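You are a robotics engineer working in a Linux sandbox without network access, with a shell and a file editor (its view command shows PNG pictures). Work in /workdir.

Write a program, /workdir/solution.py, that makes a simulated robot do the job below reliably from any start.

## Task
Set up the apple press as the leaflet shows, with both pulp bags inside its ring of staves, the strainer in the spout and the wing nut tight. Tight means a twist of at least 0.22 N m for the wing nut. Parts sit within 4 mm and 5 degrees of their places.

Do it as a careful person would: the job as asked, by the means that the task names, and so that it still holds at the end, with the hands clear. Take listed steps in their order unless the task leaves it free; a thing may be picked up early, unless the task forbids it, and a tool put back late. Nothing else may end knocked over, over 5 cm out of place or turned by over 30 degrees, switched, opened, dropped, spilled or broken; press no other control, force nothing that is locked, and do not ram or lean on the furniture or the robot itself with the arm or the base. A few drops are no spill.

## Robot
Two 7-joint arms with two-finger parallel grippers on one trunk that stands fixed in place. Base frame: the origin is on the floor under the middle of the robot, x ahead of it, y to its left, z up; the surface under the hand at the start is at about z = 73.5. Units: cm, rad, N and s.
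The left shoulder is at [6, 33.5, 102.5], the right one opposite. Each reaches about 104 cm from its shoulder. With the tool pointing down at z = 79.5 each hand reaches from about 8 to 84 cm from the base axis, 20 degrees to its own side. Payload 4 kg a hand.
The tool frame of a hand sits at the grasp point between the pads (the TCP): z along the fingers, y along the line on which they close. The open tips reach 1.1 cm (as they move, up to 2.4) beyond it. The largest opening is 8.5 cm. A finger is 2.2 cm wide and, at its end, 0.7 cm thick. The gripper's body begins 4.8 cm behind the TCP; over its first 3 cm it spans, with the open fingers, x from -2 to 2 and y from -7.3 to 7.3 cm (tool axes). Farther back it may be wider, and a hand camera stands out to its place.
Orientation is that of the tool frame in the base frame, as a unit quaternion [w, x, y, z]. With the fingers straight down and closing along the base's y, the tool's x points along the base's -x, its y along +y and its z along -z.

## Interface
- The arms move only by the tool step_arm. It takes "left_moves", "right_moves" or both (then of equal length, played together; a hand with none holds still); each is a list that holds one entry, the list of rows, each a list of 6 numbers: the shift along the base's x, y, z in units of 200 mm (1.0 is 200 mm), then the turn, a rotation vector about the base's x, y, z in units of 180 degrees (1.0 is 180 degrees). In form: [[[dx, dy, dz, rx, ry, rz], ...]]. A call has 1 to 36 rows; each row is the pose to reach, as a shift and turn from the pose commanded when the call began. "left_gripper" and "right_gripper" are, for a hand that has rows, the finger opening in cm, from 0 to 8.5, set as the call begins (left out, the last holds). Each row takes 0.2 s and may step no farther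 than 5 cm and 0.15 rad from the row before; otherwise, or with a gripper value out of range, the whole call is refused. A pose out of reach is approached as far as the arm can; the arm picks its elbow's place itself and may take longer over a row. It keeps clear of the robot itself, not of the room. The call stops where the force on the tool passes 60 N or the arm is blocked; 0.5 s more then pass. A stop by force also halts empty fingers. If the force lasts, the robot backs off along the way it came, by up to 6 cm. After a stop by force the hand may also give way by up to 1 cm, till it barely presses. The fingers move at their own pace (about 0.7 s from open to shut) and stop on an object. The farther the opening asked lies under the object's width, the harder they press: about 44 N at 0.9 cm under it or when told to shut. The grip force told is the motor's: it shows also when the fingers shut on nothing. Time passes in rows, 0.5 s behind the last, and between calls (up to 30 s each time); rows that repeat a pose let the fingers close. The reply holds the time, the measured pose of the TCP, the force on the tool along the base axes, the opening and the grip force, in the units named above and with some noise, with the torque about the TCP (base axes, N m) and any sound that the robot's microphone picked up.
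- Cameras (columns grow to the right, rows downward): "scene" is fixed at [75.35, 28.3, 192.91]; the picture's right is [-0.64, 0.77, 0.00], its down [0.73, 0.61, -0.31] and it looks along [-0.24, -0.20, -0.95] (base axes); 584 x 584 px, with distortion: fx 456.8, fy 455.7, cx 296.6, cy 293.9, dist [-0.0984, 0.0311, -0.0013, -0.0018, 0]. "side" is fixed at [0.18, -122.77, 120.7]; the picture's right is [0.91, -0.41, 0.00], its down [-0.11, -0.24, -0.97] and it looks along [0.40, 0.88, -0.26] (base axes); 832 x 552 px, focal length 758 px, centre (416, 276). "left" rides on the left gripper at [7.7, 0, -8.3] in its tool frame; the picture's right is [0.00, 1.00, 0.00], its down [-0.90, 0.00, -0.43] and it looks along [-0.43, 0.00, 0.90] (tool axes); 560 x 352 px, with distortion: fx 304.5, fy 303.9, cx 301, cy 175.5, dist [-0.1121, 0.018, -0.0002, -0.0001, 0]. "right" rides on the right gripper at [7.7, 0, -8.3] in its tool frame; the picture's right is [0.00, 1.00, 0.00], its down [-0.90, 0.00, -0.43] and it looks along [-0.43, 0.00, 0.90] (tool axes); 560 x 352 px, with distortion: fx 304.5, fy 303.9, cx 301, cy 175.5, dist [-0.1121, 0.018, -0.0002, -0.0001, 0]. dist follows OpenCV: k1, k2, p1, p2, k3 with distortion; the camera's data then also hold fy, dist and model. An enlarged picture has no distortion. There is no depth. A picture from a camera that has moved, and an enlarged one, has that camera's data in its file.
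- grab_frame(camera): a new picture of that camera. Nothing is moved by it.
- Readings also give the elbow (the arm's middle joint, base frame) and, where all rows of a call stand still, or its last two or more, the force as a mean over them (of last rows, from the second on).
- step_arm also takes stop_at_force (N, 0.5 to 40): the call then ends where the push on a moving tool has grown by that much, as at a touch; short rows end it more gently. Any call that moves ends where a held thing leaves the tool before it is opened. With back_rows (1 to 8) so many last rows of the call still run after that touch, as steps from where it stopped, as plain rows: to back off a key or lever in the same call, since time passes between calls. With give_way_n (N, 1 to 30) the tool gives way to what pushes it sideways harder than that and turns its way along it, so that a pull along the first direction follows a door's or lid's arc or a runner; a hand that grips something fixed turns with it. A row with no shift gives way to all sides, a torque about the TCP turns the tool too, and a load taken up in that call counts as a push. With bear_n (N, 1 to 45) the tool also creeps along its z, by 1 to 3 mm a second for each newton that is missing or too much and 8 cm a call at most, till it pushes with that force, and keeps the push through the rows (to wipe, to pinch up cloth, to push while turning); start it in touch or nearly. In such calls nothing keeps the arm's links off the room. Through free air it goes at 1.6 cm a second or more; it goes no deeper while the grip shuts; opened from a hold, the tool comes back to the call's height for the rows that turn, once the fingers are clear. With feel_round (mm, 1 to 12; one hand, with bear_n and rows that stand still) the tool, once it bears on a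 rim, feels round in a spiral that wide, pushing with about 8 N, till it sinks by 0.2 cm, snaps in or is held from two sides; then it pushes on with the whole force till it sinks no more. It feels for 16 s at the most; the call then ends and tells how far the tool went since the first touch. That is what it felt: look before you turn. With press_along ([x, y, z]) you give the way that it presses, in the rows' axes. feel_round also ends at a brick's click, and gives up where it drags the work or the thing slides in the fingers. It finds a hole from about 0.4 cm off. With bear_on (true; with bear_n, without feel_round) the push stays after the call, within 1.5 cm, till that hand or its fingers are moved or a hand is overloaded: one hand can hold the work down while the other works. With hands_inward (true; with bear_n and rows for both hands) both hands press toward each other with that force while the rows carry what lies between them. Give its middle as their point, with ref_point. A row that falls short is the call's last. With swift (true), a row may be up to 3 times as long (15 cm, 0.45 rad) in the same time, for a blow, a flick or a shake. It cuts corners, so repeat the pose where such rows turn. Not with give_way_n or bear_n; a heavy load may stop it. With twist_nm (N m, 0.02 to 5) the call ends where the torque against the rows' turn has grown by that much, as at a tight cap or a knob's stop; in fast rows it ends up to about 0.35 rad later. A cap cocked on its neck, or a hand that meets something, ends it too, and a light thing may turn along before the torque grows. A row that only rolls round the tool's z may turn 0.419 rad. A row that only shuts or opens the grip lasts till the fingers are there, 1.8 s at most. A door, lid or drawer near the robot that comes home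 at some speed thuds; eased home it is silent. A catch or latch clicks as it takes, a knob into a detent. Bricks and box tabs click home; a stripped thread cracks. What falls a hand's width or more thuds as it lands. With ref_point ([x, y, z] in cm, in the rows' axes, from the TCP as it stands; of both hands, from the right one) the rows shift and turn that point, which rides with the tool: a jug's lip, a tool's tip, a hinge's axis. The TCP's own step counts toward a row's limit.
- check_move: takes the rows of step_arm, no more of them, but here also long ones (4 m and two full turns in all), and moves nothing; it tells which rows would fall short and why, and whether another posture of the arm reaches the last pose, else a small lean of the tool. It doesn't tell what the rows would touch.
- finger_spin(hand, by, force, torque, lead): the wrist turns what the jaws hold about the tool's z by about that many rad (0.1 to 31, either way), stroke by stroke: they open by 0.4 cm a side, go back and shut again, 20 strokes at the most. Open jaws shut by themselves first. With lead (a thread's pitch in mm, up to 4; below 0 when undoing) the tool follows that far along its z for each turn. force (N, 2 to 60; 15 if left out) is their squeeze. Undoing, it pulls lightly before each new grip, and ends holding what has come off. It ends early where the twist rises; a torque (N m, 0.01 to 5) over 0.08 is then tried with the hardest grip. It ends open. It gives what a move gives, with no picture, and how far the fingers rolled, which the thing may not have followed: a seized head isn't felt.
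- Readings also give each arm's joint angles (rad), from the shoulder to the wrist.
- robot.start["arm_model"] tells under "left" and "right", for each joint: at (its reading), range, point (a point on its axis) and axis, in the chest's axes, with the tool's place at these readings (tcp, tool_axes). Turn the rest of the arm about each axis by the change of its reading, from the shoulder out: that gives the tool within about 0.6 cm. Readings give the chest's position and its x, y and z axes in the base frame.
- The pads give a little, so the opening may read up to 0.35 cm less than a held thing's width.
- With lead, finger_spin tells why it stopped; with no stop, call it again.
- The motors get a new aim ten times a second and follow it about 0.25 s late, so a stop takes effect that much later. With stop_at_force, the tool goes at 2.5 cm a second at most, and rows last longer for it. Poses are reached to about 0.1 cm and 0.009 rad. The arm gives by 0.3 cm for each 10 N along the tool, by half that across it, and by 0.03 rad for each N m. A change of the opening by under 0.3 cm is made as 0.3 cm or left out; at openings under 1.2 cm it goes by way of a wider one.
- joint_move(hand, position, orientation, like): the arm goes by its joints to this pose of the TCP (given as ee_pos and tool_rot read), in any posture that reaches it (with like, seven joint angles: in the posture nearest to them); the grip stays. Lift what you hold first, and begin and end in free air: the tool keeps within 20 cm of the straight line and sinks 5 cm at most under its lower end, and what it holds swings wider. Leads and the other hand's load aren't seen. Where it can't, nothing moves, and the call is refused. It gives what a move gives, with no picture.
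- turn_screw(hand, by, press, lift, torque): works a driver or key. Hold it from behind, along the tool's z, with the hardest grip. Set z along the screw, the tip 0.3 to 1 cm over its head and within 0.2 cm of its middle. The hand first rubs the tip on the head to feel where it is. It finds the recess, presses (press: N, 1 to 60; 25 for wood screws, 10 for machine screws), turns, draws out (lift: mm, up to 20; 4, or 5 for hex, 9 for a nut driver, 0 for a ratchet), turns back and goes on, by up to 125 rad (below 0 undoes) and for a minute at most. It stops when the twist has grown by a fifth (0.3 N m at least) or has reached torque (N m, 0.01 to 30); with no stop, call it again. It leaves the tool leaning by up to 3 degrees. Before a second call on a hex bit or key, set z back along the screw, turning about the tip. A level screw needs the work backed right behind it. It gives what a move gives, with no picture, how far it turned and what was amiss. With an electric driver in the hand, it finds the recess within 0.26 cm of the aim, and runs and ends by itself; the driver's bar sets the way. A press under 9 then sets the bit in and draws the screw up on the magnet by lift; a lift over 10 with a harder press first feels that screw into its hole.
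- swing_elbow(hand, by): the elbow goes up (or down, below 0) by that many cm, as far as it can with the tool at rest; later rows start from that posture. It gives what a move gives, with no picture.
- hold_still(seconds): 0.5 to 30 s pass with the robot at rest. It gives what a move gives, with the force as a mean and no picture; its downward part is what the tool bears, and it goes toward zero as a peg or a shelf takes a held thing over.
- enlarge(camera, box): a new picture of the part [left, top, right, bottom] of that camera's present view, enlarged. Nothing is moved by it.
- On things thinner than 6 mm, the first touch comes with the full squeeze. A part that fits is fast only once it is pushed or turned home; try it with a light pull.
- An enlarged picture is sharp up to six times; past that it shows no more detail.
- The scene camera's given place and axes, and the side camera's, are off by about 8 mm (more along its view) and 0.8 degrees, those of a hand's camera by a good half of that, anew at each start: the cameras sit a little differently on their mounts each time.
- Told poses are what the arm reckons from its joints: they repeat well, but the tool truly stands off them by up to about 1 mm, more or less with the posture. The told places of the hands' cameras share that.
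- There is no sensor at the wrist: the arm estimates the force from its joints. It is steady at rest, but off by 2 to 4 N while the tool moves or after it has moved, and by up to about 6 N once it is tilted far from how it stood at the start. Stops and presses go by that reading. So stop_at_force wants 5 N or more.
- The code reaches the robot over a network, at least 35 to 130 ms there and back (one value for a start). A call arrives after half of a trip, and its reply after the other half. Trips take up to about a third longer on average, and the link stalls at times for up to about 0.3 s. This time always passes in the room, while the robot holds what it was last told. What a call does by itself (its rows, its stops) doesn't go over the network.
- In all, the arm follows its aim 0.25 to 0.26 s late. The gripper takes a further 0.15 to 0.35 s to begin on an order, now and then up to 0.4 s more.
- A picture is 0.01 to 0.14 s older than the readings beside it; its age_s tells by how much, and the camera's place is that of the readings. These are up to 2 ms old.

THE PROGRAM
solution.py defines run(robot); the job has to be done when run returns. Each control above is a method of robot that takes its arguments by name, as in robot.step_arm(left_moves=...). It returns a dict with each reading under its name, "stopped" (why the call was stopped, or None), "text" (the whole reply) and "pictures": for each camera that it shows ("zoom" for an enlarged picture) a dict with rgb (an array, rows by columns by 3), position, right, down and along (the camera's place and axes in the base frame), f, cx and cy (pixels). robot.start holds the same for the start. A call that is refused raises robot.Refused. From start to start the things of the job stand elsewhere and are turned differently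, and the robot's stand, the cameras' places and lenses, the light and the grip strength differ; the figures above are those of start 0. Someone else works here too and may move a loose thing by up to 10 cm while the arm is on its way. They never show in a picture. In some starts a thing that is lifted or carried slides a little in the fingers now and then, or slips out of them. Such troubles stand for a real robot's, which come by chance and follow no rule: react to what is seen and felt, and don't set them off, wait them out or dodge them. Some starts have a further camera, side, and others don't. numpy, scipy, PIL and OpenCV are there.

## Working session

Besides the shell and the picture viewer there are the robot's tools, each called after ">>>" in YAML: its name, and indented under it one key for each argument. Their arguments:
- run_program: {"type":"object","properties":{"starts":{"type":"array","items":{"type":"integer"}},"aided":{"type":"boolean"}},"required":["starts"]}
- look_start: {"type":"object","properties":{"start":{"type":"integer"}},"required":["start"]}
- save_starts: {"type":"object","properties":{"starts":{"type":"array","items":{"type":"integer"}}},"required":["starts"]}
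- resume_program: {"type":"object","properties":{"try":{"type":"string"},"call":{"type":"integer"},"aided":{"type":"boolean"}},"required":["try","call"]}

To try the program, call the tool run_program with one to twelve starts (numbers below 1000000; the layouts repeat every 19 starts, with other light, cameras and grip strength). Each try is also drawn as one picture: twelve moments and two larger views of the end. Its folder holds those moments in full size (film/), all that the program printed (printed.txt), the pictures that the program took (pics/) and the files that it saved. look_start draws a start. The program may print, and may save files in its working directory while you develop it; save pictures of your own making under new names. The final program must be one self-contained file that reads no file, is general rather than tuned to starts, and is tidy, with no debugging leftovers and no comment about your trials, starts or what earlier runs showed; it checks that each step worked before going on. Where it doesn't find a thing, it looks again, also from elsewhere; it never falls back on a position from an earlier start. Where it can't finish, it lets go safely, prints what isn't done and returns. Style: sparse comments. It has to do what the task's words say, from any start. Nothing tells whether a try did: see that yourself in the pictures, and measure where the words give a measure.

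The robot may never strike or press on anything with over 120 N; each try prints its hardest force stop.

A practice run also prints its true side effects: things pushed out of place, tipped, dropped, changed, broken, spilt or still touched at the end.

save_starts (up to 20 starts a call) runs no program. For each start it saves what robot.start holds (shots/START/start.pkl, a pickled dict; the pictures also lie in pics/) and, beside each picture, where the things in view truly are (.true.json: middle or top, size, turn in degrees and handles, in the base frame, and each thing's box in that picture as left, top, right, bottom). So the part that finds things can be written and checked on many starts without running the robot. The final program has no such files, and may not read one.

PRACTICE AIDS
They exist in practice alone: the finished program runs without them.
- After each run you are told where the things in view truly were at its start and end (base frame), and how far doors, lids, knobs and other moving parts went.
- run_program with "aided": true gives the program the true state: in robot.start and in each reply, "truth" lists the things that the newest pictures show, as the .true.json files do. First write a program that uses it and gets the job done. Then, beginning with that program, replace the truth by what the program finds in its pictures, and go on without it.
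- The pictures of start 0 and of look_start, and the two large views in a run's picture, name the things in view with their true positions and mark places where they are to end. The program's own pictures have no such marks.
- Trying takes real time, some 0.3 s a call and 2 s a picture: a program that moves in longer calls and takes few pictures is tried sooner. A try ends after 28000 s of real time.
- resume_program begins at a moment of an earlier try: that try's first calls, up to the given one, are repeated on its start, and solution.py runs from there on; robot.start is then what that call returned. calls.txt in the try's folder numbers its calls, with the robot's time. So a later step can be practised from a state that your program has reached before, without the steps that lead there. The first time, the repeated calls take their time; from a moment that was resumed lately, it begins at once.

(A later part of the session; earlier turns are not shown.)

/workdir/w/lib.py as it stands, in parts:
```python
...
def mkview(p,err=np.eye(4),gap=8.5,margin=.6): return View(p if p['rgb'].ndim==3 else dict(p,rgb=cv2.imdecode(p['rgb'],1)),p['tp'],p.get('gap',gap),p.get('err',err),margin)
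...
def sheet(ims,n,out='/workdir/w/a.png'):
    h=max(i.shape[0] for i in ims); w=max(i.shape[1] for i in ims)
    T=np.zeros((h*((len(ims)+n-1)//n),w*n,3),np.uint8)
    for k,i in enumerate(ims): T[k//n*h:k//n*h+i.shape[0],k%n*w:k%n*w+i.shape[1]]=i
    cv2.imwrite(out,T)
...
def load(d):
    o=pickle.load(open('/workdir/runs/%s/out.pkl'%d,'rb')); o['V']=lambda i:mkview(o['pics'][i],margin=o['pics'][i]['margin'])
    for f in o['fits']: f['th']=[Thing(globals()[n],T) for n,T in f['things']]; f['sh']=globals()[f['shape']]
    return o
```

>>> run_program:
  starts: [0,20,21,22,23,24,25,26,27,28,29,30]

```text
start 0: the program ran to its end; ended at 983 s after 429 calls; force stops 0; side effects: bp nut is still touched; picture: runs/018_start0/film.png
truly, at the start (base frame, cm): apple press pan middle [54.5, 2.1, 83.4], turned -90.0 degrees; beech stave middle [46.2, 31.7, 79.6], turned 6.0 degrees; beech stave middle [51.5, 32.3, 79.6], turned 6.0 degrees; beech stave middle [56.9, 32.9, 79.6], turned 6.0 degrees; beech stave middle [46.8, 26.5, 79.6], turned 6.0 degrees; beech stave middle [52.1, 27.1, 79.6], turned 6.0 degrees; beech stave middle [57.5, 27.7, 79.6], turned 6.0 degrees; beech stave middle [34.9, -14.0, 79.6], turned 1.0 degrees; beech stave middle [40.3, -13.9, 79.6], turned 1.0 degrees; beech stave middle [45.7, -13.8, 79.6], turned 1.0 degrees; beech stave middle [35.0, -19.2, 79.6], turned 1.0 degrees; beech stave middle [40.4, -19.1, 79.6], turned 1.0 degrees; beech stave middle [45.8, -19.0, 79.6], turned 1.0 degrees; apple pulp bag middle [34.2, 8.1, 76.5], turned 154.0 degrees; apple pulp bag middle [33.6, 53.8, 76.5], turned 16.0 degrees; spout strainer middle [34.6, 27.8, 75.8], turned -95.0 degrees
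truly, at the end (base frame, cm): apple press pan middle [54.5, 2.1, 83.4], turned -90.0 degrees; beech stave middle [51.5, 6.4, 84.0], turned -135.0 degrees; beech stave middle [57.3, -3.7, 84.0], turned 15.0 degrees; beech stave middle [56.9, 32.8, 79.6], turned 7.0 degrees; beech stave middle [54.2, -3.6, 84.0], turned 165.0 degrees; beech stave middle [60.0, 6.3, 84.0], turned 135.0 degrees; beech stave middle [61.5, 0.6, 84.0], turned -105.0 degrees; beech stave middle [54.2, 7.9, 84.0], turned -165.0 degrees; beech stave middle [51.5, -2.1, 84.0], turned -45.0 degrees; beech stave middle [60.0, -2.2, 84.0], turned -136.0 degrees; beech stave middle [49.9, 3.7, 84.0], turned 75.0 degrees; beech stave middle [50.0, 0.6, 84.0], turned -75.0 degrees; beech stave middle [57.3, 7.9, 84.0], turned -15.0 degrees; apple pulp bag middle [55.8, -0.6, 81.5], turned -90.0 degrees; apple pulp bag middle [55.8, 5.0, 81.5], turned 90.0 degrees; spout strainer middle [43.7, 2.2, 80.4], turned -90.0 degrees
[144] the stave slipped out of the fingers
[333] the hoop slipped out of the fingers
FAILED Refused('it found no way there; nothing moved')

start 20: the program ran to its end; ended at 1093 s after 515 calls; force stops 0; side effects: none; picture: runs/018_start20/film.png
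truly, at the start (base frame, cm): apple press pan middle [55.6, 8.3, 83.4], turned -89.0 degrees; beech stave middle [49.2, 37.0, 79.6], turned -10.0 degrees; beech stave middle [54.5, 36.1, 79.6], turned -10.0 degrees; beech stave middle [59.8, 35.2, 79.6], turned -10.0 degrees; beech stave middle [48.3, 31.9, 79.6], turned -10.0 degrees; beech stave middle [53.6, 31.0, 79.6], turned -10.0 degrees; beech stave middle [59.0, 30.1, 79.6], turned -10.0 degrees; beech stave middle [46.8, -8.7, 79.6], turned -5.0 degrees; beech stave middle [52.2, -9.2, 79.6], turned -5.0 degrees; beech stave middle [57.5, -9.6, 79.6], turned -5.0 degrees; beech stave middle [46.4, -13.9, 79.6], turned -5.0 degrees; beech stave middle [51.7, -14.3, 79.6], turned -5.0 degrees; beech stave middle [57.1, -14.8, 79.6], turned -5.0 degrees; apple pulp bag middle [74.3, 44.7, 76.5], turned 99.0 degrees; apple pulp bag middle [77.5, 31.7, 76.5], turned 54.0 degrees; spout strainer middle [37.0, 34.1, 75.8], turned -78.0 degrees
truly, at the end (base frame, cm): apple press pan middle [55.6, 8.3, 83.4], turned -89.0 degrees; beech stave middle [55.3, 2.5, 84.0], turned -14.0 degrees; beech stave middle [58.5, 2.6, 84.0], turned -164.0 degrees; beech stave middle [62.6, 6.9, 84.0], turned -104.0 degrees; beech stave middle [58.3, 14.2, 84.0], turned -14.0 degrees; beech stave middle [61.0, 12.6, 84.0], turned -44.0 degrees; beech stave middle [62.6, 10.0, 84.0], turned -74.0 degrees; beech stave middle [52.5, 12.5, 84.0], turned 46.0 degrees; beech stave middle [55.2, 14.1, 84.0], turned 16.0 degrees; beech stave middle [61.1, 4.2, 84.0], turned 46.0 degrees; beech stave middle [51.0, 9.8, 84.0], turned 76.0 degrees; beech stave middle [51.0, 6.7, 84.0], turned -74.0 degrees; beech stave middle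 [52.6, 4.0, 84.0], turned -44.0 degrees; apple pulp bag middle [56.7, 11.1, 81.5], turned 91.0 degrees; apple pulp bag middle [56.8, 5.4, 81.5], turned -89.0 degrees; spout strainer middle [44.8, 8.1, 80.4], turned 91.0 degrees
done

start 21: the program ran to its end; ended at 1228 s after 565 calls; force stops 0; side effects: none; picture: runs/018_start21/film.png
truly, at the start (base frame, cm): apple press pan middle [53.0, 4.7, 83.4], turned -97.0 degrees; beech stave middle [49.4, 26.2, 79.6], turned -1.0 degrees; beech stave middle [54.8, 26.0, 79.6], turned -1.0 degrees; beech stave middle [60.2, 25.9, 79.6], turned -1.0 degrees; beech stave middle [49.3, 21.0, 79.6], turned -1.0 degrees; beech stave middle [54.7, 20.8, 79.6], turned -1.0 degrees; beech stave middle [60.1, 20.7, 79.6], turned -1.0 degrees; beech stave middle [38.8, -12.5, 79.6], turned 2.0 degrees; beech stave middle [44.2, -12.3, 79.6], turned 2.0 degrees; beech stave middle [49.6, -12.2, 79.6], turned 2.0 degrees; beech stave middle [39.0, -17.7, 79.6], turned 2.0 degrees; beech stave middle [44.4, -17.5, 79.6], turned 2.0 degrees; beech stave middle [49.8, -17.4, 79.6], turned 2.0 degrees; apple pulp bag middle [30.9, 35.7, 76.5], turned -60.0 degrees; apple pulp bag middle [44.6, 45.8, 76.5], turned 163.0 degrees; spout strainer middle [41.1, 28.3, 75.8], turned -93.0 degrees
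truly, at the end (base frame, cm): apple press pan middle [53.0, 4.7, 83.4], turned -97.0 degrees; beech stave middle [56.5, 10.2, 84.0], turned -22.0 degrees; beech stave middle [59.0, 8.3, 84.0], turned -52.0 degrees; beech stave middle [57.9, -0.1, 84.0], turned -142.0 degrees; beech stave middle [49.2, 21.0, 79.6], turned 0.0 degrees; beech stave middle [60.2, 5.4, 84.0], turned 98.0 degrees; beech stave middle [59.8, 2.3, 84.0], turned -112.0 degrees; beech stave middle [50.5, 9.3, 84.0], turned 38.0 degrees; beech stave middle [53.4, 10.6, 84.0], turned 8.0 degrees; beech stave middle [55.1, -1.3, 84.0], turned 8.0 degrees; beech stave middle [48.7, 6.8, 84.0], turned -112.0 degrees; beech stave middle [48.3, 3.7, 84.0], turned 99.0 degrees; beech stave middle [49.5, 0.9, 84.0], turned -52.0 degrees; apple pulp bag middle [54.9, 7.5, 81.5], turned 79.0 degrees; apple pulp bag middle [54.0, 1.9, 81.5], turned -96.0 degrees; spout strainer middle [42.3, 6.0, 80.4], turned 83.0 degrees
[72] the strainer has been moved
[240] the stave slipped out of the fingers
[392] the block has been moved
done

start 22: the program ran to its end; ended at 1103 s after 529 calls; force stops 0; side effects: none; picture: runs/018_start22/film.png
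truly, at the start (base frame, cm): apple press pan middle [55.5, 10.6, 83.4], turned -94.0 degrees; beech stave middle [53.9, 32.7, 79.6], turned 12.0 degrees; beech stave middle [59.2, 33.9, 79.6], turned 12.0 degrees; beech stave middle [64.5, 35.0, 79.6], turned 12.0 degrees; beech stave middle [55.0, 27.6, 79.6], turned 12.0 degrees; beech stave middle [60.3, 28.8, 79.6], turned 12.0 degrees; beech stave middle [65.6, 30.0, 79.6], turned 12.0 degrees; beech stave middle [54.3, -6.6, 79.6], turned 7.0 degrees; beech stave middle [59.6, -6.0, 79.6], turned 7.0 degrees; beech stave middle [65.0, -5.3, 79.6], turned 7.0 degrees; beech stave middle [54.9, -11.8, 79.6], turned 7.0 degrees; beech stave middle [60.3, -11.1, 79.6], turned 7.0 degrees; beech stave middle [65.6, -10.5, 79.6], turned 7.0 degrees; apple pulp bag middle [65.9, 44.7, 76.5], turned 102.0 degrees; apple pulp bag middle [54.3, 46.6, 76.5], turned -47.0 degrees; spout strainer middle [43.1, 36.0, 75.8], turned -128.0 degrees
truly, at the end (base frame, cm): apple press pan middle [55.5, 10.6, 83.4], turned -94.0 degrees; beech stave middle [54.7, 4.8, 84.0], turned -19.0 degrees; beech stave middle [57.8, 4.6, 84.0], turned 11.0 degrees; beech stave middle [60.6, 5.9, 84.0], turned 41.0 degrees; beech stave middle [61.2, 14.4, 84.0], turned -49.0 degrees; beech stave middle [62.6, 11.6, 84.0], turned -79.0 degrees; beech stave middle [62.4, 8.5, 84.0], turned -109.0 degrees; beech stave middle [52.7, 15.0, 84.0], turned 41.0 degrees; beech stave middle [55.5, 16.4, 84.0], turned 11.0 degrees; beech stave middle [58.6, 16.2, 84.0], turned -19.0 degrees; beech stave middle [51.0, 12.4, 84.0], turned 71.0 degrees; beech stave middle [50.8, 9.3, 84.0], turned 101.0 degrees; beech stave middle [52.1,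 6.5, 84.0], turned 131.0 degrees; apple pulp bag middle [57.0, 13.4, 81.5], turned 86.0 degrees; apple pulp bag middle [56.6, 7.6, 81.5], turned -92.0 degrees; spout strainer middle [44.7, 11.3, 80.4], turned 86.0 degrees
[70] the strainer has been moved
[78] the strainer has been moved
done

start 23: the program ran to its end; ended at 991 s after 439 calls; force stops 0; side effects: bp washer is still touched; picture: runs/018_start23/film.png
truly, at the start (base frame, cm): apple press pan middle [50.0, 12.5, 83.4], turned -91.0 degrees; beech stave middle [52.6, 37.2, 79.6], turned 21.0 degrees; beech stave middle [57.7, 39.1, 79.6], turned 21.0 degrees; beech stave middle [62.7, 41.0, 79.6], turned 21.0 degrees; beech stave middle [54.5, 32.3, 79.6], turned 21.0 degrees; beech stave middle [59.5, 34.2, 79.6], turned 21.0 degrees; beech stave middle [64.6, 36.1, 79.6], turned 21.0 degrees; beech stave middle [51.1, -2.8, 79.6], turned -1.0 degrees; beech stave middle [56.5, -2.8, 79.6], turned -1.0 degrees; beech stave middle [61.9, -2.9, 79.6], turned -1.0 degrees; beech stave middle [51.0, -8.0, 79.6], turned -1.0 degrees; beech stave middle [56.4, -8.0, 79.6], turned -1.0 degrees; beech stave middle [61.8, -8.1, 79.6], turned -1.0 degrees; apple pulp bag middle [35.8, 51.4, 76.5], turned 0.0 degrees; apple pulp bag middle [41.0, 63.9, 76.5], turned 38.0 degrees; spout strainer middle [42.7, 34.4, 75.8], turned -100.0 degrees
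truly, at the end (base frame, cm): apple press pan middle [50.0, 12.5, 83.4], turned -91.0 degrees; beech stave middle [49.5, 6.7, 84.0], turned 164.0 degrees; beech stave middle [52.7, 6.6, 84.0], turned -166.0 degrees; beech stave middle [55.4, 8.1, 84.0], turned -136.0 degrees; beech stave middle [55.5, 16.6, 84.0], turned 135.0 degrees; beech stave middle [57.0, 13.9, 84.0], turned -76.0 degrees; beech stave middle [57.0, 10.8, 84.0], turned 74.0 degrees; beech stave middle [47.0, 16.7, 84.0], turned 44.0 degrees; beech stave middle [49.7, 18.3, 84.0], turned -166.0 degrees; beech stave middle [52.8, 18.2, 84.0], turned 165.0 degrees; beech stave middle [45.4, 14.0, 84.0], turned -106.0 degrees; beech stave middle [45.4, 11.0, 84.0], turned 104.0 degrees; beech stave middle [46.9, 8.3, 84.0], turned -46.0 degrees; apple pulp bag middle [51.4, 15.4, 81.5], turned 85.0 degrees; apple pulp bag middle [51.3, 9.4, 81.5], turned -86.0 degrees; spout strainer middle [39.2, 12.6, 80.4], turned 89.0 degrees
[70] the strainer has been moved
[78] the strainer has been moved
FAILED Trouble('the washer does not go into its place')

start 24: the program ran to its end; ended at 1220 s after 578 calls; force stops 0; side effects: none; picture: runs/018_start24/film.png
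truly, at the start (base frame, cm): apple press pan middle [45.6, 14.6, 83.4], turned -176.0 degrees; beech stave middle [38.3, 38.7, 79.6], turned 4.0 degrees; beech stave middle [43.7, 39.1, 79.6], turned 4.0 degrees; beech stave middle [49.1, 39.5, 79.6], turned 4.0 degrees; beech stave middle [38.7, 33.5, 79.6], turned 4.0 degrees; beech stave middle [44.1, 33.9, 79.6], turned 4.0 degrees; beech stave middle [49.5, 34.3, 79.6], turned 4.0 degrees; beech stave middle [46.3, -3.0, 79.6], turned -5.0 degrees; beech stave middle [51.7, -3.5, 79.6], turned -5.0 degrees; beech stave middle [57.1, -4.0, 79.6], turned -5.0 degrees; beech stave middle [45.8, -8.2, 79.6], turned -5.0 degrees; beech stave middle [51.2, -8.7, 79.6], turned -5.0 degrees; beech stave middle [56.6, -9.2, 79.6], turned -5.0 degrees; apple pulp bag middle [27.4, 46.0, 76.5], turned -92.0 degrees; apple pulp bag middle [35.6, 67.0, 76.5], turned 75.0 degrees; spout strainer middle [29.1, 30.9, 75.8], turned -99.0 degrees
truly, at the end (base frame, cm): apple press pan middle [45.6, 14.5, 83.4], turned -176.0 degrees; beech stave middle [39.9, 14.4, 84.0], turned 79.0 degrees; beech stave middle [40.1, 11.4, 84.0], turned -71.0 degrees; beech stave middle [51.6, 12.3, 84.0], turned 79.0 degrees; beech stave middle [41.2, 17.2, 84.0], turned 49.0 degrees; beech stave middle [43.7, 19.0, 84.0], turned -160.0 degrees; beech stave middle [47.7, 7.7, 84.0], turned -161.0 degrees; beech stave middle [41.8, 8.8, 84.0], turned -41.0 degrees; beech stave middle [44.6, 7.5, 84.0], turned -11.0 degrees; beech stave middle [50.2, 9.4, 84.0], turned 49.0 degrees; beech stave middle [46.8, 19.2, 84.0], turned -10.0 degrees; beech stave middle [49.7, 17.9, 84.0], turned -41.0 degrees; beech stave middle [51.4,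 15.3, 84.0], turned 109.0 degrees; apple pulp bag middle [42.7, 13.1, 81.5], turned -177.0 degrees; apple pulp bag middle [48.7, 13.6, 81.5], turned 4.0 degrees; spout strainer middle [29.0, 30.8, 75.8], turned -99.0 degrees
[73] the strainer slipped out of the fingers
[103] the pulp bag has been moved
done

start 25: the program ran to its end; ended at 1225 s after 586 calls; force stops 0; side effects: none; picture: runs/018_start25/film.png
truly, at the start (base frame, cm): apple press pan middle [52.3, 3.2, 83.4], turned -83.0 degrees; beech stave middle [55.6, 26.5, 79.6], turned -11.0 degrees; beech stave middle [60.9, 25.5, 79.6], turned -11.0 degrees; beech stave middle [66.2, 24.5, 79.6], turned -11.0 degrees; beech stave middle [54.7, 21.4, 79.6], turned -11.0 degrees; beech stave middle [60.0, 20.4, 79.6], turned -11.0 degrees; beech stave middle [65.3, 19.4, 79.6], turned -11.0 degrees; beech stave middle [50.0, -16.8, 79.6], turned 7.0 degrees; beech stave middle [55.3, -16.1, 79.6], turned 7.0 degrees; beech stave middle [60.7, -15.4, 79.6], turned 7.0 degrees; beech stave middle [50.7, -22.0, 79.6], turned 7.0 degrees; beech stave middle [56.0, -21.3, 79.6], turned 7.0 degrees; beech stave middle [61.4, -20.6, 79.6], turned 7.0 degrees; apple pulp bag middle [28.4, 5.1, 76.5], turned 126.0 degrees; apple pulp bag middle [34.7, 40.2, 76.5], turned 25.0 degrees; spout strainer middle [36.5, 29.6, 75.8], turned -97.0 degrees
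truly, at the end (base frame, cm): apple press pan middle [52.3, 3.2, 83.4], turned -83.0 degrees; beech stave middle [52.7, -2.6, 84.0], turned 172.0 degrees; beech stave middle [55.7, -2.2, 84.0], turned -158.0 degrees; beech stave middle [58.2, -0.4, 84.0], turned -129.0 degrees; beech stave middle [57.2, 8.0, 84.0], turned -38.0 degrees; beech stave middle [59.1, 5.5, 84.0], turned -68.0 degrees; beech stave middle [59.5, 2.4, 84.0], turned -98.0 degrees; beech stave middle [47.6, 4.1, 84.0], turned 82.0 degrees; beech stave middle [47.9, 1.1, 84.0], turned 113.0 degrees; beech stave middle [54.4, 9.2, 84.0], turned -8.0 degrees; beech stave middle [48.8, 7.0, 84.0], turned 52.0 degrees; beech stave middle [51.3, 8.8, 84.0], turned 22.0 degrees; beech stave middle [49.9, -1.4, 84.0], turned -38.0 degrees; apple pulp bag middle [53.9, 0.5, 81.5], turned -80.0 degrees; apple pulp bag middle [53.2, 6.2, 81.5], turned 96.0 degrees; spout strainer middle [41.6, 1.8, 80.4], turned -83.0 degrees
[105] the pulp bag was missed
[355] the hoop slipped out of the fingers
done

start 26: the program ran to its end; ended at 315 s after 137 calls; force stops 0; side effects: bp stave9 is still touched; picture: runs/018_start26/film.png
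truly, at the start (base frame, cm): apple press pan middle [67.5, 2.8, 83.4], turned -95.0 degrees; beech stave middle [67.7, 33.7, 79.6], turned -21.0 degrees; beech stave middle [72.7, 31.8, 79.6], turned -21.0 degrees; beech stave middle [77.7, 29.8, 79.6], turned -21.0 degrees; beech stave middle [65.8, 28.9, 79.6], turned -21.0 degrees; beech stave middle [70.8, 26.9, 79.6], turned -21.0 degrees; beech stave middle [75.8, 24.9, 79.6], turned -21.0 degrees; beech stave middle [64.2, -15.3, 79.6], turned -2.0 degrees; beech stave middle [69.6, -15.5, 79.6], turned -2.0 degrees; beech stave middle [75.0, -15.7, 79.6], turned -2.0 degrees; beech stave middle [64.0, -20.5, 79.6], turned -2.0 degrees; beech stave middle [69.4, -20.7, 79.6], turned -2.0 degrees; beech stave middle [74.8, -20.9, 79.6], turned -2.0 degrees; apple pulp bag middle [51.0, 37.1, 76.5], turned 95.0 degrees; apple pulp bag middle [56.8, 50.6, 76.5], turned -44.0 degrees; spout strainer middle [49.9, 21.2, 75.8], turned -96.0 degrees
truly, at the end (base frame, cm): apple press pan middle [67.5, 2.8, 83.4], turned -95.0 degrees; beech stave middle [67.7, 33.7, 79.6], turned -21.0 degrees; beech stave middle [72.7, 31.8, 79.6], turned -21.0 degrees; beech stave middle [77.7, 29.8, 79.6], turned -21.0 degrees; beech stave middle [65.8, 28.9, 79.6], turned -21.0 degrees; beech stave middle [70.8, 26.9, 79.6], turned -21.0 degrees; beech stave middle [75.8, 24.9, 79.6], turned -21.0 degrees; beech stave middle [64.2, -15.3, 79.6], turned -2.0 degrees; beech stave middle [69.6, -15.5, 79.6], turned -2.0 degrees; beech stave middle [75.1, -15.6, 93.6], turned -2.0 degrees; beech stave middle [64.0, -20.5, 79.6], turned -2.0 degrees; beech stave middle [69.4, -20.7, 79.6], turned -2.0 degrees; beech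 stave middle [74.8, -20.9, 79.6], turned -2.0 degrees; apple pulp bag middle [69.0, 5.5, 81.5], turned 84.0 degrees; apple pulp bag middle [68.5, -0.2, 81.5], turned -95.0 degrees; spout strainer middle [56.7, 3.8, 80.4], turned -95.0 degrees
FAILED Refused('it found no way there; nothing moved')

start 27: the program ran to its end; ended at 1116 s after 516 calls; force stops 0; side effects: none; picture: runs/018_start27/film.png
truly, at the start (base frame, cm): apple press pan middle [54.7, 4.0, 83.4], turned -94.0 degrees; beech stave middle [44.0, 25.5, 79.6], turned -5.0 degrees; beech stave middle [49.4, 25.1, 79.6], turned -5.0 degrees; beech stave middle [54.8, 24.7, 79.6], turned -5.0 degrees; beech stave middle [43.6, 20.4, 79.6], turned -5.0 degrees; beech stave middle [49.0, 19.9, 79.6], turned -5.0 degrees; beech stave middle [54.4, 19.5, 79.6], turned -5.0 degrees; beech stave middle [41.2, -18.3, 79.6], turned 8.0 degrees; beech stave middle [46.5, -17.6, 79.6], turned 8.0 degrees; beech stave middle [51.9, -16.8, 79.6], turned 8.0 degrees; beech stave middle [41.9, -23.5, 79.6], turned 8.0 degrees; beech stave middle [47.3, -22.7, 79.6], turned 8.0 degrees; beech stave middle [52.6, -21.9, 79.6], turned 8.0 degrees; apple pulp bag middle [75.5, 32.0, 76.5], turned 71.0 degrees; apple pulp bag middle [40.1, 45.5, 76.5], turned -20.0 degrees; spout strainer middle [33.3, 21.7, 75.8], turned -96.0 degrees
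truly, at the end (base frame, cm): apple press pan middle [54.7, 4.0, 83.4], turned -94.0 degrees; beech stave middle [54.0, -1.8, 84.0], turned -19.0 degrees; beech stave middle [57.1, -2.0, 84.0], turned -169.0 degrees; beech stave middle [61.8, 5.0, 84.0], turned -79.0 degrees; beech stave middle [57.9, 9.6, 84.0], turned -19.0 degrees; beech stave middle [60.4, 7.8, 84.0], turned -49.0 degrees; beech stave middle [61.6, 2.0, 84.0], turned -109.0 degrees; beech stave middle [52.0, 8.4, 84.0], turned 41.0 degrees; beech stave middle [54.8, 9.8, 84.0], turned -169.0 degrees; beech stave middle [59.8, -0.7, 84.0], turned 41.0 degrees; beech stave middle [50.3, 5.8, 84.0], turned -109.0 degrees; beech stave middle [50.0, 2.7, 84.0], turned 101.0 degrees; beech stave middle [51.4, -0.1, 84.0], turned -49.0 degrees; apple pulp bag middle [56.2, 6.7, 81.5], turned 85.0 degrees; apple pulp bag middle [55.8, 1.0, 81.5], turned -93.0 degrees; spout strainer middle [44.0, 4.7, 80.4], turned -94.0 degrees
done

start 28: the program ran to its end; ended at 389 s after 182 calls; force stops 0; side effects: none; picture: runs/018_start28/film.png
truly, at the start (base frame, cm): apple press pan middle [60.9, -0.4, 83.4], turned -82.0 degrees; beech stave middle [61.8, 26.8, 79.6], turned -30.0 degrees; beech stave middle [66.5, 24.1, 79.6], turned -30.0 degrees; beech stave middle [71.2, 21.5, 79.6], turned -30.0 degrees; beech stave middle [59.2, 22.3, 79.6], turned -30.0 degrees; beech stave middle [63.9, 19.6, 79.6], turned -30.0 degrees; beech stave middle [68.6, 16.9, 79.6], turned -30.0 degrees; beech stave middle [50.6, -19.0, 79.6], turned -31.0 degrees; beech stave middle [55.2, -21.8, 79.6], turned -31.0 degrees; beech stave middle [59.8, -24.6, 79.6], turned -31.0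 degrees; beech stave middle [47.9, -23.5, 79.6], turned -31.0 degrees; beech stave middle [52.5, -26.3, 79.6], turned -31.0 degrees; beech stave middle [57.1, -29.1, 79.6], turned -31.0 degrees; apple pulp bag middle [44.7, 31.5, 76.5], turned 57.0 degrees; apple pulp bag middle [52.9, 42.9, 76.5], turned -174.0 degrees; spout strainer middle [41.9, 16.4, 75.8], turned -98.0 degrees
truly, at the end (base frame, cm): apple press pan middle [60.9, -0.4, 83.4], turned -82.0 degrees; beech stave middle [61.8, 26.8, 79.6], turned -30.0 degrees; beech stave middle [66.5, 24.1, 79.6], turned -30.0 degrees; beech stave middle [71.2, 21.5, 79.6], turned -30.0 degrees; beech stave middle [59.2, 22.3, 79.6], turned -30.0 degrees; beech stave middle [63.9, 19.6, 79.6], turned -30.0 degrees; beech stave middle [68.6, 16.9, 79.6], turned -30.0 degrees; beech stave middle [50.6, -19.0, 79.6], turned -31.0 degrees; beech stave middle [55.2, -21.8, 79.6], turned -31.0 degrees; beech stave middle [59.8, -24.6, 79.6], turned -31.0 degrees; beech stave middle [47.9, -23.5, 79.6], turned -31.0 degrees; beech stave middle [52.5, -26.3, 79.6], turned -31.0 degrees; beech stave middle [57.1, -29.1, 79.6], turned -31.0 degrees; apple pulp bag middle [46.3, 36.6, 75.5], turned 17.0 degrees; apple pulp bag middle [62.5, -3.1, 81.5], turned -83.0 degrees; spout strainer middle [50.2, -1.9, 80.4], turned -83.0 degrees
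[69] the strainer has been moved
[116] the pulp bag slipped out of the fingers
FAILED Trouble('the pulp bag is not to be found')

start 29: the program ran to its end; ended at 896 s after 403 calls; force stops 0; side effects: bp nut is still touched; picture: runs/018_start29/film.png
truly, at the start (base frame, cm): apple press pan middle [51.0, 9.9, 83.4], turned -96.0 degrees; beech stave middle [44.8, 36.7, 79.6], turned 2.0 degrees; beech stave middle [50.2, 36.9, 79.6], turned 2.0 degrees; beech stave middle [55.6, 37.0, 79.6], turned 2.0 degrees; beech stave middle [44.9, 31.5, 79.6], turned 2.0 degrees; beech stave middle [50.3, 31.7, 79.6], turned 2.0 degrees; beech stave middle [55.7, 31.8, 79.6], turned 2.0 degrees; beech stave middle [48.6, -9.4, 79.6], turned -1.0 degrees; beech stave middle [54.0, -9.5, 79.6], turned -1.0 degrees; beech stave middle [59.4, -9.6, 79.6], turned -1.0 degrees; beech stave middle [48.5, -14.6, 79.6], turned -1.0 degrees; beech stave middle [53.9, -14.7, 79.6], turned -1.0 degrees; beech stave middle [59.3, -14.8, 79.6], turned -1.0 degrees; apple pulp bag middle [34.4, 46.5, 76.5], turned -125.0 degrees; apple pulp bag middle [40.0, 58.5, 76.5], turned -162.0 degrees; spout strainer middle [35.7, 35.5, 75.8], turned -85.0 degrees
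truly, at the end (base frame, cm): apple press pan middle [51.0, 9.9, 83.4], turned -96.0 degrees; beech stave middle [50.1, 4.2, 84.0], turned -21.0 degrees; beech stave middle [53.2, 3.9, 84.0], turned -171.0 degrees; beech stave middle [56.0, 5.1, 84.0], turned -141.0 degrees; beech stave middle [56.9, 13.5, 84.0], turned -51.0 degrees; beech stave middle [58.1, 10.7, 84.0], turned -81.0 degrees; beech stave middle [57.8, 7.6, 84.0], turned -111.0 degrees; beech stave middle [48.4, 14.4, 84.0], turned 39.0 degrees; beech stave middle [51.2, 15.7, 84.0], turned 9.0 degrees; beech stave middle [54.3, 15.3, 84.0], turned -21.0 degrees; beech stave middle [46.6, 11.9, 84.0], turned 69.0 degrees; beech stave middle [46.3, 8.8, 84.0], turned 99.0 degrees; beech stave middle [47.6, 6.0, 84.0], turned -51.0 degrees; apple pulp bag middle [52.4, 12.6, 81.5], turned 84.0 degrees; apple pulp bag middle [52.0, 6.9, 81.5], turned -95.0 degrees; spout strainer middle [40.3, 10.6, 81.3], turned 79.0 degrees
FAILED Refused('it found no way there; nothing moved')

start 30: the program ran to its end; ended at 233 s after 110 calls; force stops 0; side effects: bp strainer is still touched; picture: runs/018_start30/film.png
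truly, at the start (base frame, cm): apple press pan middle [63.1, 8.7, 83.4], turned 92.0 degrees; beech stave middle [70.6, 33.1, 79.6], turned -19.0 degrees; beech stave middle [75.7, 31.3, 79.6], turned -19.0 degrees; beech stave middle [80.8, 29.6, 79.6], turned -19.0 degrees; beech stave middle [68.9, 28.2, 79.6], turned -19.0 degrees; beech stave middle [74.0, 26.4, 79.6], turned -19.0 degrees; beech stave middle [79.1, 24.7, 79.6], turned -19.0 degrees; beech stave middle [62.1, -8.6, 79.6], turned -10.0 degrees; beech stave middle [67.4, -9.5, 79.6], turned -10.0 degrees; beech stave middle [72.7, -10.5, 79.6], turned -10.0 degrees; beech stave middle [61.2, -13.7, 79.6], turned -10.0 degrees; beech stave middle [66.5, -14.7, 79.6], turned -10.0 degrees; beech stave middle [71.8, -15.6, 79.6], turned -10.0 degrees; apple pulp bag middle [76.2, 49.9, 76.5], turned 163.0 degrees; apple pulp bag middle [55.1, 44.7, 76.5], turned -8.0 degrees; spout strainer middle [46.2, 28.6, 75.8], turned -93.0 degrees
truly, at the end (base frame, cm): apple press pan middle [63.1, 8.7, 83.4], turned 92.0 degrees; beech stave middle [70.6, 33.1, 79.6], turned -19.0 degrees; beech stave middle [75.7, 31.3, 79.6], turned -19.0 degrees; beech stave middle [80.8, 29.6, 79.6], turned -19.0 degrees; beech stave middle [68.9, 28.2, 79.6], turned -19.0 degrees; beech stave middle [74.0, 26.4, 79.6], turned -19.0 degrees; beech stave middle [79.1, 24.7, 79.6], turned -19.0 degrees; beech stave middle [62.1, -8.6, 79.6], turned -10.0 degrees; beech stave middle [67.4, -9.5, 79.6], turned -10.0 degrees; beech stave middle [72.7, -10.5, 79.6], turned -10.0 degrees; beech stave middle [61.2, -13.7, 79.6], turned -10.0 degrees; beech stave middle [66.5, -14.7, 79.6], turned -10.0 degrees; beech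 stave middle [71.8, -15.6, 79.6], turned -10.0 degrees; apple pulp bag middle [76.2, 49.9, 76.5], turned 163.0 degrees; apple pulp bag middle [55.1, 44.7, 76.5], turned -8.0 degrees; spout strainer middle [74.1, 9.8, 85.1], turned 91.0 degrees
FAILED Trouble('the strainer does not go into its place')
```

```bash
cd /workdir/runs; for d in 018_*; do echo "== $d"; grep -n -B4 "ASTRAY.*slipped" $d/log.txt | cut -c1-230; done
```

```text
== 018_start0
190-[141]   step l 4 {'stop_at_force': 9} t324 [56.7  32.84 85.86] g 2.55 F [-0.6  0.1  0.1] M [ 0.06 -0.24  0.34]  
191-[142]   step l 2  t325 [56.67 32.85 85.84] g 2.55 F [-0.1  1.8  2.7] M [-0.24 -0.12  0.35]  
192-[143]   step l 2 {'left_gripper': 0.0} t326 [56.67 32.84 85.85] g 1.2 F [-0.2  1.8  2.7] M [-0.26 -0.14  0.32]  
193-[144]   step l 6  t328 [56.64 32.85 90.18] g 0.0 F [ 1.  -0.7 -0.4] M [0.02 0.11 0.14] stopped in row 5 (left hand): the held thing left the tool; the commanded pose is now the measured one ['stopped in row 5 (left hand): the 
194:[144] ASTRAY the stave slipped out of the fingers (56.95 32.83 78.43 y-172.5 t0.3)
--
441-[330]   step r 4 {'stop_at_force': 9} t750 [ 58.32 -41.44  76.32] g 2.97 F [-0.7  0.5  1.5] M [ 0.01 -0.08  0.17]  
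442-[331]   step r 2 {'right_gripper': 0.0} t751 [ 58.31 -41.45  76.31] g 1.41 F [-1.8  0.8  2. ] M [-0.05 -0.18  0.13]  
443-[332]   step r 6  t753 [ 58.32 -41.45  81.33] g 1.41 F [ 0.2  1.4 -2.6] M [-0.16 -0.21 -0.12]  
444-[333]   step r 10  t755 [ 58.26 -41.42  89.11] g 0.0 F [-1.4 -0.2 -0.5] M [ 0.12 -0.24 -0.14] stopped in row 4 (right hand): the held thing left the tool; the commanded pose is now the measured one ['stopped in row 4 (right ha
445:[333] ASTRAY the hoop slipped out of the fingers (50.73 -37.81 86.30 y-25.5 t0.1)
== 018_start20
== 018_start21
325-[237] fit stave pics [58] (49.22 21.07 74.10 y-0.3 t0.0) moved [-0.12  0.02  0.  ] [0.   0.   0.58] sup 0.72
326-[238]   step l 4 {'stop_at_force': 9} t545 [49.18 21.09 85.9 ] g 2.57 F [0.3 0.4 0.9] M [-0.01 -0.03  0.02]  
327-[239]   step l 2 {'left_gripper': 0.0} t547 [49.19 21.09 85.92] g 1.19 F [0.3 0.5 1.1] M [ 0.03 -0.05  0.03]  
328-[240]   step l 6  t548 [49.19 21.05 90.46] g 0.0 F [ 0.6  0.2 -0.5] M [ 0.11  0.19 -0.13] stopped in row 5 (left hand): the held thing left the tool; the commanded pose is now the measured one ['stopped in row 5 (left hand): t
329:[240] ASTRAY the stave slipped out of the fingers (49.22 21.03 78.64 y-0.2 t0.1)
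== 018_start22
== 018_start23
== 018_start24
95-[70]   step r 4 {'stop_at_force': 9} t187 [29.14 30.58 78.8 ] g 1.85 F [1.  1.3 1.3] M [-0.15  0.09  0.17]  
96-[71]   step r 2 {'right_gripper': 0.0} t188 [29.16 30.6  78.89] g 0.28 F [2.  1.2 0.2] M [-0.24  0.28  0.12]  
97-[72]   step r 6  t190 [29.16 30.57 83.93] g 0.28 F [ 2.2  1.2 -0.4] M [-0.16  0.32  0.03]  
98-[73]   step r 5  t192 [29.07 30.53 92.86] g 0.0 F [1.4 1.  0.8] M [-0.36  0.03  0.23] stopped in row 5 (right hand): the held thing left the tool; the commanded pose is now the measured one ['heard: thud', 'stopped in row 5 (ri
99:[73] ASTRAY the strainer slipped out of the fingers (29.12 30.81 87.87 y-99.8 t0.1)
== 018_start25
482-[352] fit hoop pics [79] (53.41 -42.99 73.50 y8.1 t0.0) moved [-0.06  0.07  0.  ] [ 0.    0.   -0.27] sup 0.76
483-[353]   step r 4 {'stop_at_force': 9} t749 [ 61.65 -41.8   76.33] g 2.95 F [ 0.6 -0.4 -0.5] M [0.09 0.18 0.03]  
484-[354]   step r 2 {'right_gripper': 0.0} t750 [ 61.66 -41.81  76.34] g 1.4 F [ 0.9 -0.4  0.4] M [0.27 0.3  0.07]  
485-[355]   step r 6  t752 [ 61.68 -41.84  80.92] g 0.0 F [ 0.   0.3 -0.3] M [ 0.12 -0.06  0.04] stopped in row 5 (right hand): the held thing left the tool; the commanded pose is now the measured one ['stopped in row 5 (right han
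486:[355] ASTRAY the hoop slipped out of the fingers (53.43 -43.03 78.10 y8.3 t0.2)
== 018_start26
== 018_start27
== 018_start28
157-[113]   step l 2 {'left_gripper': 2.4} t264 [42.51 32.95 79.91] g 3.96 F [-0.9  0.4  1.6] M [-0.21 -0.18  0.11]  
158-[114]   step l 6  t266 [42.49 32.97 84.87] g 3.96 F [ 0.4  0.2 -2.2] M [ 0.19 -0.04 -0.22]  
159-[115]   step l 10  t269 [ 42.51  32.94 105.92] g 3.96 F [ 0.2  2.1 -1.1] M [-0.38 -0.18 -0.07]  
160-[116]   join l   t271 [ 44.1   32.05 106.25] g 2.38 F [0.3 1.  0.8] M [-0.3  -0.1   0.02] stopped (left hand): the held thing left the tool; the commanded pose is now the measured one ['heard: thud', 'stopped (left hand): the 
161:[116] ASTRAY the pulp bag slipped out of the fingers (46.32 30.71 99.84 y59.3 t0.2)
== 018_start29
== 018_start30
```

```bash
cd /workdir/runs && for d in 018_start0 018_start26 018_start29; do echo "== $d"; grep -B7 "REFUSED" $d/log.txt | cut -c1-200; done; echo; tail -32 018_start23/log.txt | head -24 | cut -c1-210
```

```text
== 018_start0
[422]   join r   t970 [35.86 -5.71 95.51] g 8.52 F [ 0.2  0.6 -0.5] M [ 0.05  0.07 -0.15]  
[423]   step r 13  t973 [35.83 -5.78 80.46] g 8.52 F [-0.2 -0.2  1. ] M [ 0.13 -0.05  0.06]  
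[424] fit wing nut pics [93] (36.75 -3.72 74.90 y-24.1 t90.0) moved [-0.02 -0.02  0.  ] [0.   0.   0.26] sup 0.93
[425]   step r 4 {'stop_at_force': 9} t976 [35.83 -5.75 75.5 ] g 8.52 F [ 0.  -0.1  1.6] M [-0.06 -0.07  0.12]  
[426]   step r 2 {'right_gripper': 6.5} t978 [35.83 -5.76 75.51] g 8.01 F [ 0.  -0.2  2. ] M [-0.08 -0.08  0.12]  
[427]   step r 6  t980 [35.9  -5.76 80.52] g 8.01 F [-0.4  0.3 -2.5] M [-0.06 -0.06 -0.08]  
[428]   step r 12  t983 [ 35.84  -5.8  107.55] g 8.01 F [ 0.2  1.6 -2.7] M [-0.21 -0.08 -0.1 ]  
[429] joint_move REFUSED it found no way there; nothing moved
== 018_start26
[130]   join r   t305 [ 74.25 -15.66  93.7 ] g 2.61 F [-1.6 -2.1  1. ] M [ 0.1  -0.09  0.12]  
[131]   step r 3  t306 [ 74.2  -15.64  90.67] g 2.61 F [-2.1 -1.4 -2.7] M [ 0.25 -0.42  0.18]  
[132] fit stave pics [37] (74.97 -15.70 74.10 y-2.2 t0.0) moved [-0.04 -0.02  0.  ] [ 0.    0.   -0.35] sup 0.84
[133]   step r 4 {'stop_at_force': 9} t309 [ 74.15 -15.62  85.63] g 2.61 F [-2.  -1.6  1.2] M [ 0.05 -0.13  0.12]  
[134]   step r 2 {'right_gripper': 0.0} t311 [ 74.18 -15.69  85.68] g 1.21 F [-1.  -0.8  1.7] M [-0.11 -0.03  0.08]  
[135]   step r 6  t312 [ 74.2  -15.68  90.7 ] g 1.21 F [-1.  -2.1 -1.7] M [ 0.17 -0.18  0.  ]  
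[136]   step r 5  t315 [ 74.24 -15.65  99.69] g 1.21 F [-0.6 -1.4 -0.2] M [ 0.01 -0.08  0.17]  
[137] joint_move REFUSED it found no way there; nothing moved
== 018_start29
[396]   join r   t884 [33.43  0.9  92.49] g 8.53 F [ 1.7 -0.8  0.9] M [0.4  0.03 0.01]  
[397]   step r 6  t886 [33.39  0.86 80.44] g 8.53 F [-0.1 -1.8  0.7] M [ 0.25 -0.15  0.12]  
[398] fit wing nut pics [86] (31.22 1.44 74.90 y77.8 t90.0) moved [-0.08  0.06  0.  ] [-0.    0.    1.06] sup 0.91
[399]   step r 4 {'stop_at_force': 9} t889 [33.37  0.95 75.47] g 8.53 F [-0.1 -2.4  0. ] M [ 0.5  -0.03  0.04]  
[400]   step r 2 {'right_gripper': 6.5} t891 [33.38  0.95 75.5 ] g 7.99 F [ 0.2 -2.5  0.4] M [0.52 0.01 0.02]  
[401]   step r 6  t892 [33.39  0.98 80.49] g 7.99 F [ 2.  -1.5 -1.7] M [0.18 0.15 0.09]  
[402]   step r 10  t896 [ 33.27   0.96 101.53] g 7.99 F [ 0.1 -1.2 -2.3] M [ 0.27 -0.04 -0.03]  
[403] joint_move REFUSED it found no way there; nothing moved

[428] fit washer pics [93] (50.97 12.46 94.69 y179.1 t0.6) moved [-0.01  0.   -0.02] [0.04 2.44 0.01] sup 0.99
[428] fit washer pics [93] (50.97 12.46 94.69 y179.1 t0.6) moved [ 0.   -0.   -0.01] [-0.01 -0.55 -0.  ] sup 0.99
[428] HOLD washer pic 93 [0.99 0.99 0.99] (x-0.00 z0.01 p0.6) (x-0.00 z0.01 p0.6) ADOPTED
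[428] fit pan pics [93] (51.19 12.47 73.50 y179.1 t0.0) moved [0. 0. 0.] [0. 0. 0.] sup 0.47
[429]   step l 3 {'stop_at_force': 9} t980 [49.79 12.67 95.23] g 3.19 F [0.1 2.2 0.7] M [-0.06 -0.15 -0.21]  
[430]   step l 2  t981 [49.93 12.77 95.26] g 3.19 F [-0.6  0.8 -0.8] M [ 0.18 -0.33 -0.08]  
[431]   step l 2  t982 [50.   12.72 95.33] g 3.19 F [-1.5  1.  -0.4] M [ 0.08 -0.46 -0.19]  
[432]   step l 3 {'stop_at_force': 10} t983 [49.93 12.65 93.99] g 3.19 F [-1.3  1.1  1.1] M [-0.21 -0.36 -0.19] stopped in row 2 (left hand): the force on the tool changed by as much as was asked; the commanded
[432] PLACED washer short 0.76 aside [0. 0. 0.]
[433]   step l 3  t984 [49.91 12.79 96.27] g 3.19 F [ 1.   2.3 -1.1] M [-0.19 -0.29 -0.29]  
[434] fit washer pics [94] (51.13 12.77 94.80 y178.7 t0.7) moved [-0.02  0.   -0.02] [0.12 5.65 0.02] sup 0.99
[434] fit washer pics [94] (51.13 12.77 94.80 y178.7 t0.7) moved [-0.   -0.    0.01] [0.01 0.63 0.  ] sup 0.99
[434] HOLD washer pic 94 [0.99 0.99 0.99] (x0.00 z-0.01 p-0.6) (x0.00 z-0.01 p-0.6) 
[434] fit pan pics [94] (51.19 12.47 73.50 y179.1 t0.0) moved [0. 0. 0.] [0. 0. 0.] sup 0.46
[435]   step l 3 {'stop_at_force': 9} t986 [49.89 12.33 95.26] g 3.19 F [ 0.5  1.1 -0.3] M [-0.16 -0.21 -0.05]  
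[436]   step l 2  t987 [50.05 12.35 95.27] g 3.19 F [-0.3  1.8  0.7] M [-0.26 -0.37 -0.13]  
[437]   step l 2  t988 [49.95 12.26 95.26] g 3.19 F [-0.3  1.7  0.2] M [-0.21 -0.37 -0.15]  
[438]   step l 3 {'stop_at_force': 10} t990 [49.95 12.38 94.66] g 3.19 F [-1.6  1.9  0.5] M [-0.02 -0.28 -0.12] stopped in row 2 (left hand): the force on the tool changed by as much as was asked; the commanded
[438] PLACED washer short 1.43 aside [0. 0. 0.]
[439]   step l 3  t991 [49.95 12.29 96.17] g 3.19 F [-2.2  1.4 -1.7] M [-0.04 -0.66 -0.22]  
[439] FAILED Traceback (most recent call last):
  File "solution.py", line 1310, in run
    try: j.fill(step,seat)
         ~~~~~~^^^^^^^^^^^
```

```bash
cd /workdir/runs && for d in 018_*; do echo "== $d $(grep -c HOLD $d/log.txt) $(tail -1 $d/log.txt)"; grep "HOLD" $d/log.txt | awk '{a=$0; if ($0 ~ /ADOPTED/) print a}' | cut -c1-150; done
```

```text
== 018_start0 19 [429] cpu 40.091835073999995
[163] HOLD stave pic 45 [0.36 0.94 0.94] (x-0.13 z0.32 p0.0) (x-0.14 z0.33 p0.0) ADOPTED
[181] HOLD stave pic 48 [0.57 0.87 0.48] (x-0.14 z0.02 p-0.1) (x1.35 z1.11 p9.2) ADOPTED
[198] HOLD stave pic 51 [0.48 0.79 0.79] (x-0.12 z-0.04 p-0.2) (x-0.12 z-0.04 p-0.3) ADOPTED
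[232] HOLD stave pic 57 [0.44 0.86 0.83] (x0.08 z-0.10 p0.6) (x-0.15 z0.00 p-0.2) ADOPTED
== 018_start20 21 [515] cpu 42.185907099
[81] HOLD strainer pic 30 [0.8  0.8  0.86] (x-0.24 z0.27 p-3.0) (x-0.56 z0.92 p-4.3) ADOPTED
== 018_start21 24 [565] cpu 46.460863926
[139] HOLD pulp bag pic 41 [0.54 0.61 0.64] (x0.39 z0.15 p4.4) (x0.45 z0.15 p5.1) ADOPTED
[258] HOLD stave pic 63 [0.17 0.89 0.89] (x-0.01 z0.28 p0.0) (x-0.01 z0.29 p0.0) ADOPTED
== 018_start22 20 [529] cpu 42.930497034
== 018_start23 24 [439] cpu 46.169974746
[149] HOLD stave pic 44 [0.32 0.36 0.72] (x0.12 z-0.08 p0.9) (x-0.01 z0.30 p-0.2) ADOPTED
[200] HOLD stave pic 53 [0.41 0.82 0.82] (x-0.09 z0.21 p-0.2) (x-0.09 z0.21 p-0.2) ADOPTED
[319] HOLD stave pic 74 [0.17 0.21 0.75] (x0.04 z-0.01 p-0.2) (x-0.05 z0.24 p-0.4) ADOPTED
[412] HOLD washer pic 90 [0.93 0.95 0.95] (x-0.12 z0.09 p-2.0) (x-0.12 z0.09 p-2.1) ADOPTED
[416] HOLD washer pic 91 [0.15 0.95 0.95] (x0.27 z-0.41 p-24.0) (x0.27 z-0.40 p-24.1) ADOPTED
[421] HOLD washer pic 92 [0.99 0.99 0.99] (x-0.11 z0.05 p-12.6) (x-0.11 z0.05 p-12.6) ADOPTED
[428] HOLD washer pic 93 [0.99 0.99 0.99] (x-0.00 z0.01 p0.6) (x-0.00 z0.01 p0.6) ADOPTED
== 018_start24 19 [578] cpu 46.495247754
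[154] HOLD stave pic 45 [0.27 0.87 0.87] (x-0.12 z0.37 p-0.2) (x-0.12 z0.37 p-0.2) ADOPTED
== 018_start25 23 [586] cpu 46.64665118
[173] HOLD stave pic 47 [0.64 0.93 0.93] (x-0.07 z0.33 p0.3) (x-0.08 z0.34 p0.3) ADOPTED
[207] HOLD stave pic 53 [0.73 0.94 0.94] (x-0.17 z0.48 p0.8) (x-0.17 z0.48 p0.8) ADOPTED
[259] HOLD stave pic 62 [0.17 0.22 0.83] (x0.29 z-0.55 p0.3) (x0.44 z0.21 p1.4) ADOPTED
[263] HOLD stave pic 63 [0.79 0.8  0.71] (x0.02 z-0.02 p0.1) (x-1.01 z0.44 p-3.4) ADOPTED
[267] HOLD stave pic 64 [0.66 0.68 0.79] (x0.17 z-0.14 p0.4) (x-1.30 z0.53 p-4.5) ADOPTED
[274] HOLD stave pic 65 [0.67 0.74 0.7 ] (x0.35 z-0.16 p1.2) (x-0.58 z0.22 p-2.0) ADOPTED
[291] HOLD stave pic 68 [0.28 0.79 0.79] (x-0.03 z0.27 p0.0) (x-0.03 z0.27 p0.0) ADOPTED
== 018_start26 3 [137] cpu 16.061747308
== 018_start27 20 [516] cpu 44.46499272
== 018_start28 2 [182] cpu 18.359397532
== 018_start29 19 [403] cpu 38.949392013
[76] HOLD strainer pic 29 [0.4  0.41 0.8 ] (x-0.43 z0.59 p-0.3) (x-1.18 z1.94 p-7.9) ADOPTED
== 018_start30 6 [110] cpu 15.395120749
[78] HOLD strainer pic 29 [0.4 0.8 0.8] (x-0.57 z0.78 p-7.7) (x-0.98 z1.58 p-14.4) ADOPTED
[82] HOLD strainer pic 30 [0.77 0.78 0.37] (x0.16 z-0.26 p2.6) (x-0.56 z0.90 p-18.3) ADOPTED
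[92] HOLD strainer pic 32 [0.86 0.86 0.37] (x-0.07 z0.20 p1.2) (x-0.88 z1.56 p-20.2) ADOPTED
[98] HOLD strainer pic 33 [0.77 0.82 0.36] (x-0.10 z0.22 p-0.0) (x-0.81 z1.41 p-17.6) ADOPTED
[104] HOLD strainer pic 34 [0.8  0.8  0.37] (x0.02 z0.02 p1.4) (x-0.74 z1.23 p-19.7) ADOPTED
```

```bash
cd /workdir/runs && grep -H "DROP PICS" 018_*/log.txt; cd ../w; cat > multi.py <<'E'
import sys
from lib import *
ims=[]
for a in sys.argv[1:]:
    d,idx=a.split(':'); o=pickle.load(open(glob.glob('/workdir/runs/%s*/out.pkl'%d)[0] if '_' in d else d,'rb'))
    for i in map(int,idx.split(',')):
        p=o['pics'][i]; v=mkview(p,margin=p['margin']); im=v.rgb[:,:,::-1].copy()
        for k,f in enumerate([f for f in o['fits'] if i in f['pics']][-3:]):
            for u in f['uv'][f['pics'].index(i)]: cv2.circle(im,(int(u[0]*16),int(u[1]*16)),12,[(0,255,0),(255,255,0),(255,0,255)][k],-1,cv2.LINE_AA,4)
        cv2.putText(im,'%s %d c%d'%(d,i,p['call']),(3,14),0,.5,(0,255,255),1); ims.append(im)
sheet(ims,3 if len(ims)!=4 else 2)
E
```

```text
018_start0/log.txt:[151] DROP PICS 41
018_start0/log.txt:[340] DROP PICS 75
018_start21/log.txt:[247] DROP PICS 59
018_start24/log.txt:[81] DROP PICS 29
018_start25/log.txt:[363] DROP PICS 80
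018_start28/log.txt:[123] DROP PICS 38
```

```bash
cd /workdir/w && python multi.py 018_start0:41,42,75 018_start24:29,30,31 018_start28:38,39,40
```

```text
(no output)
```

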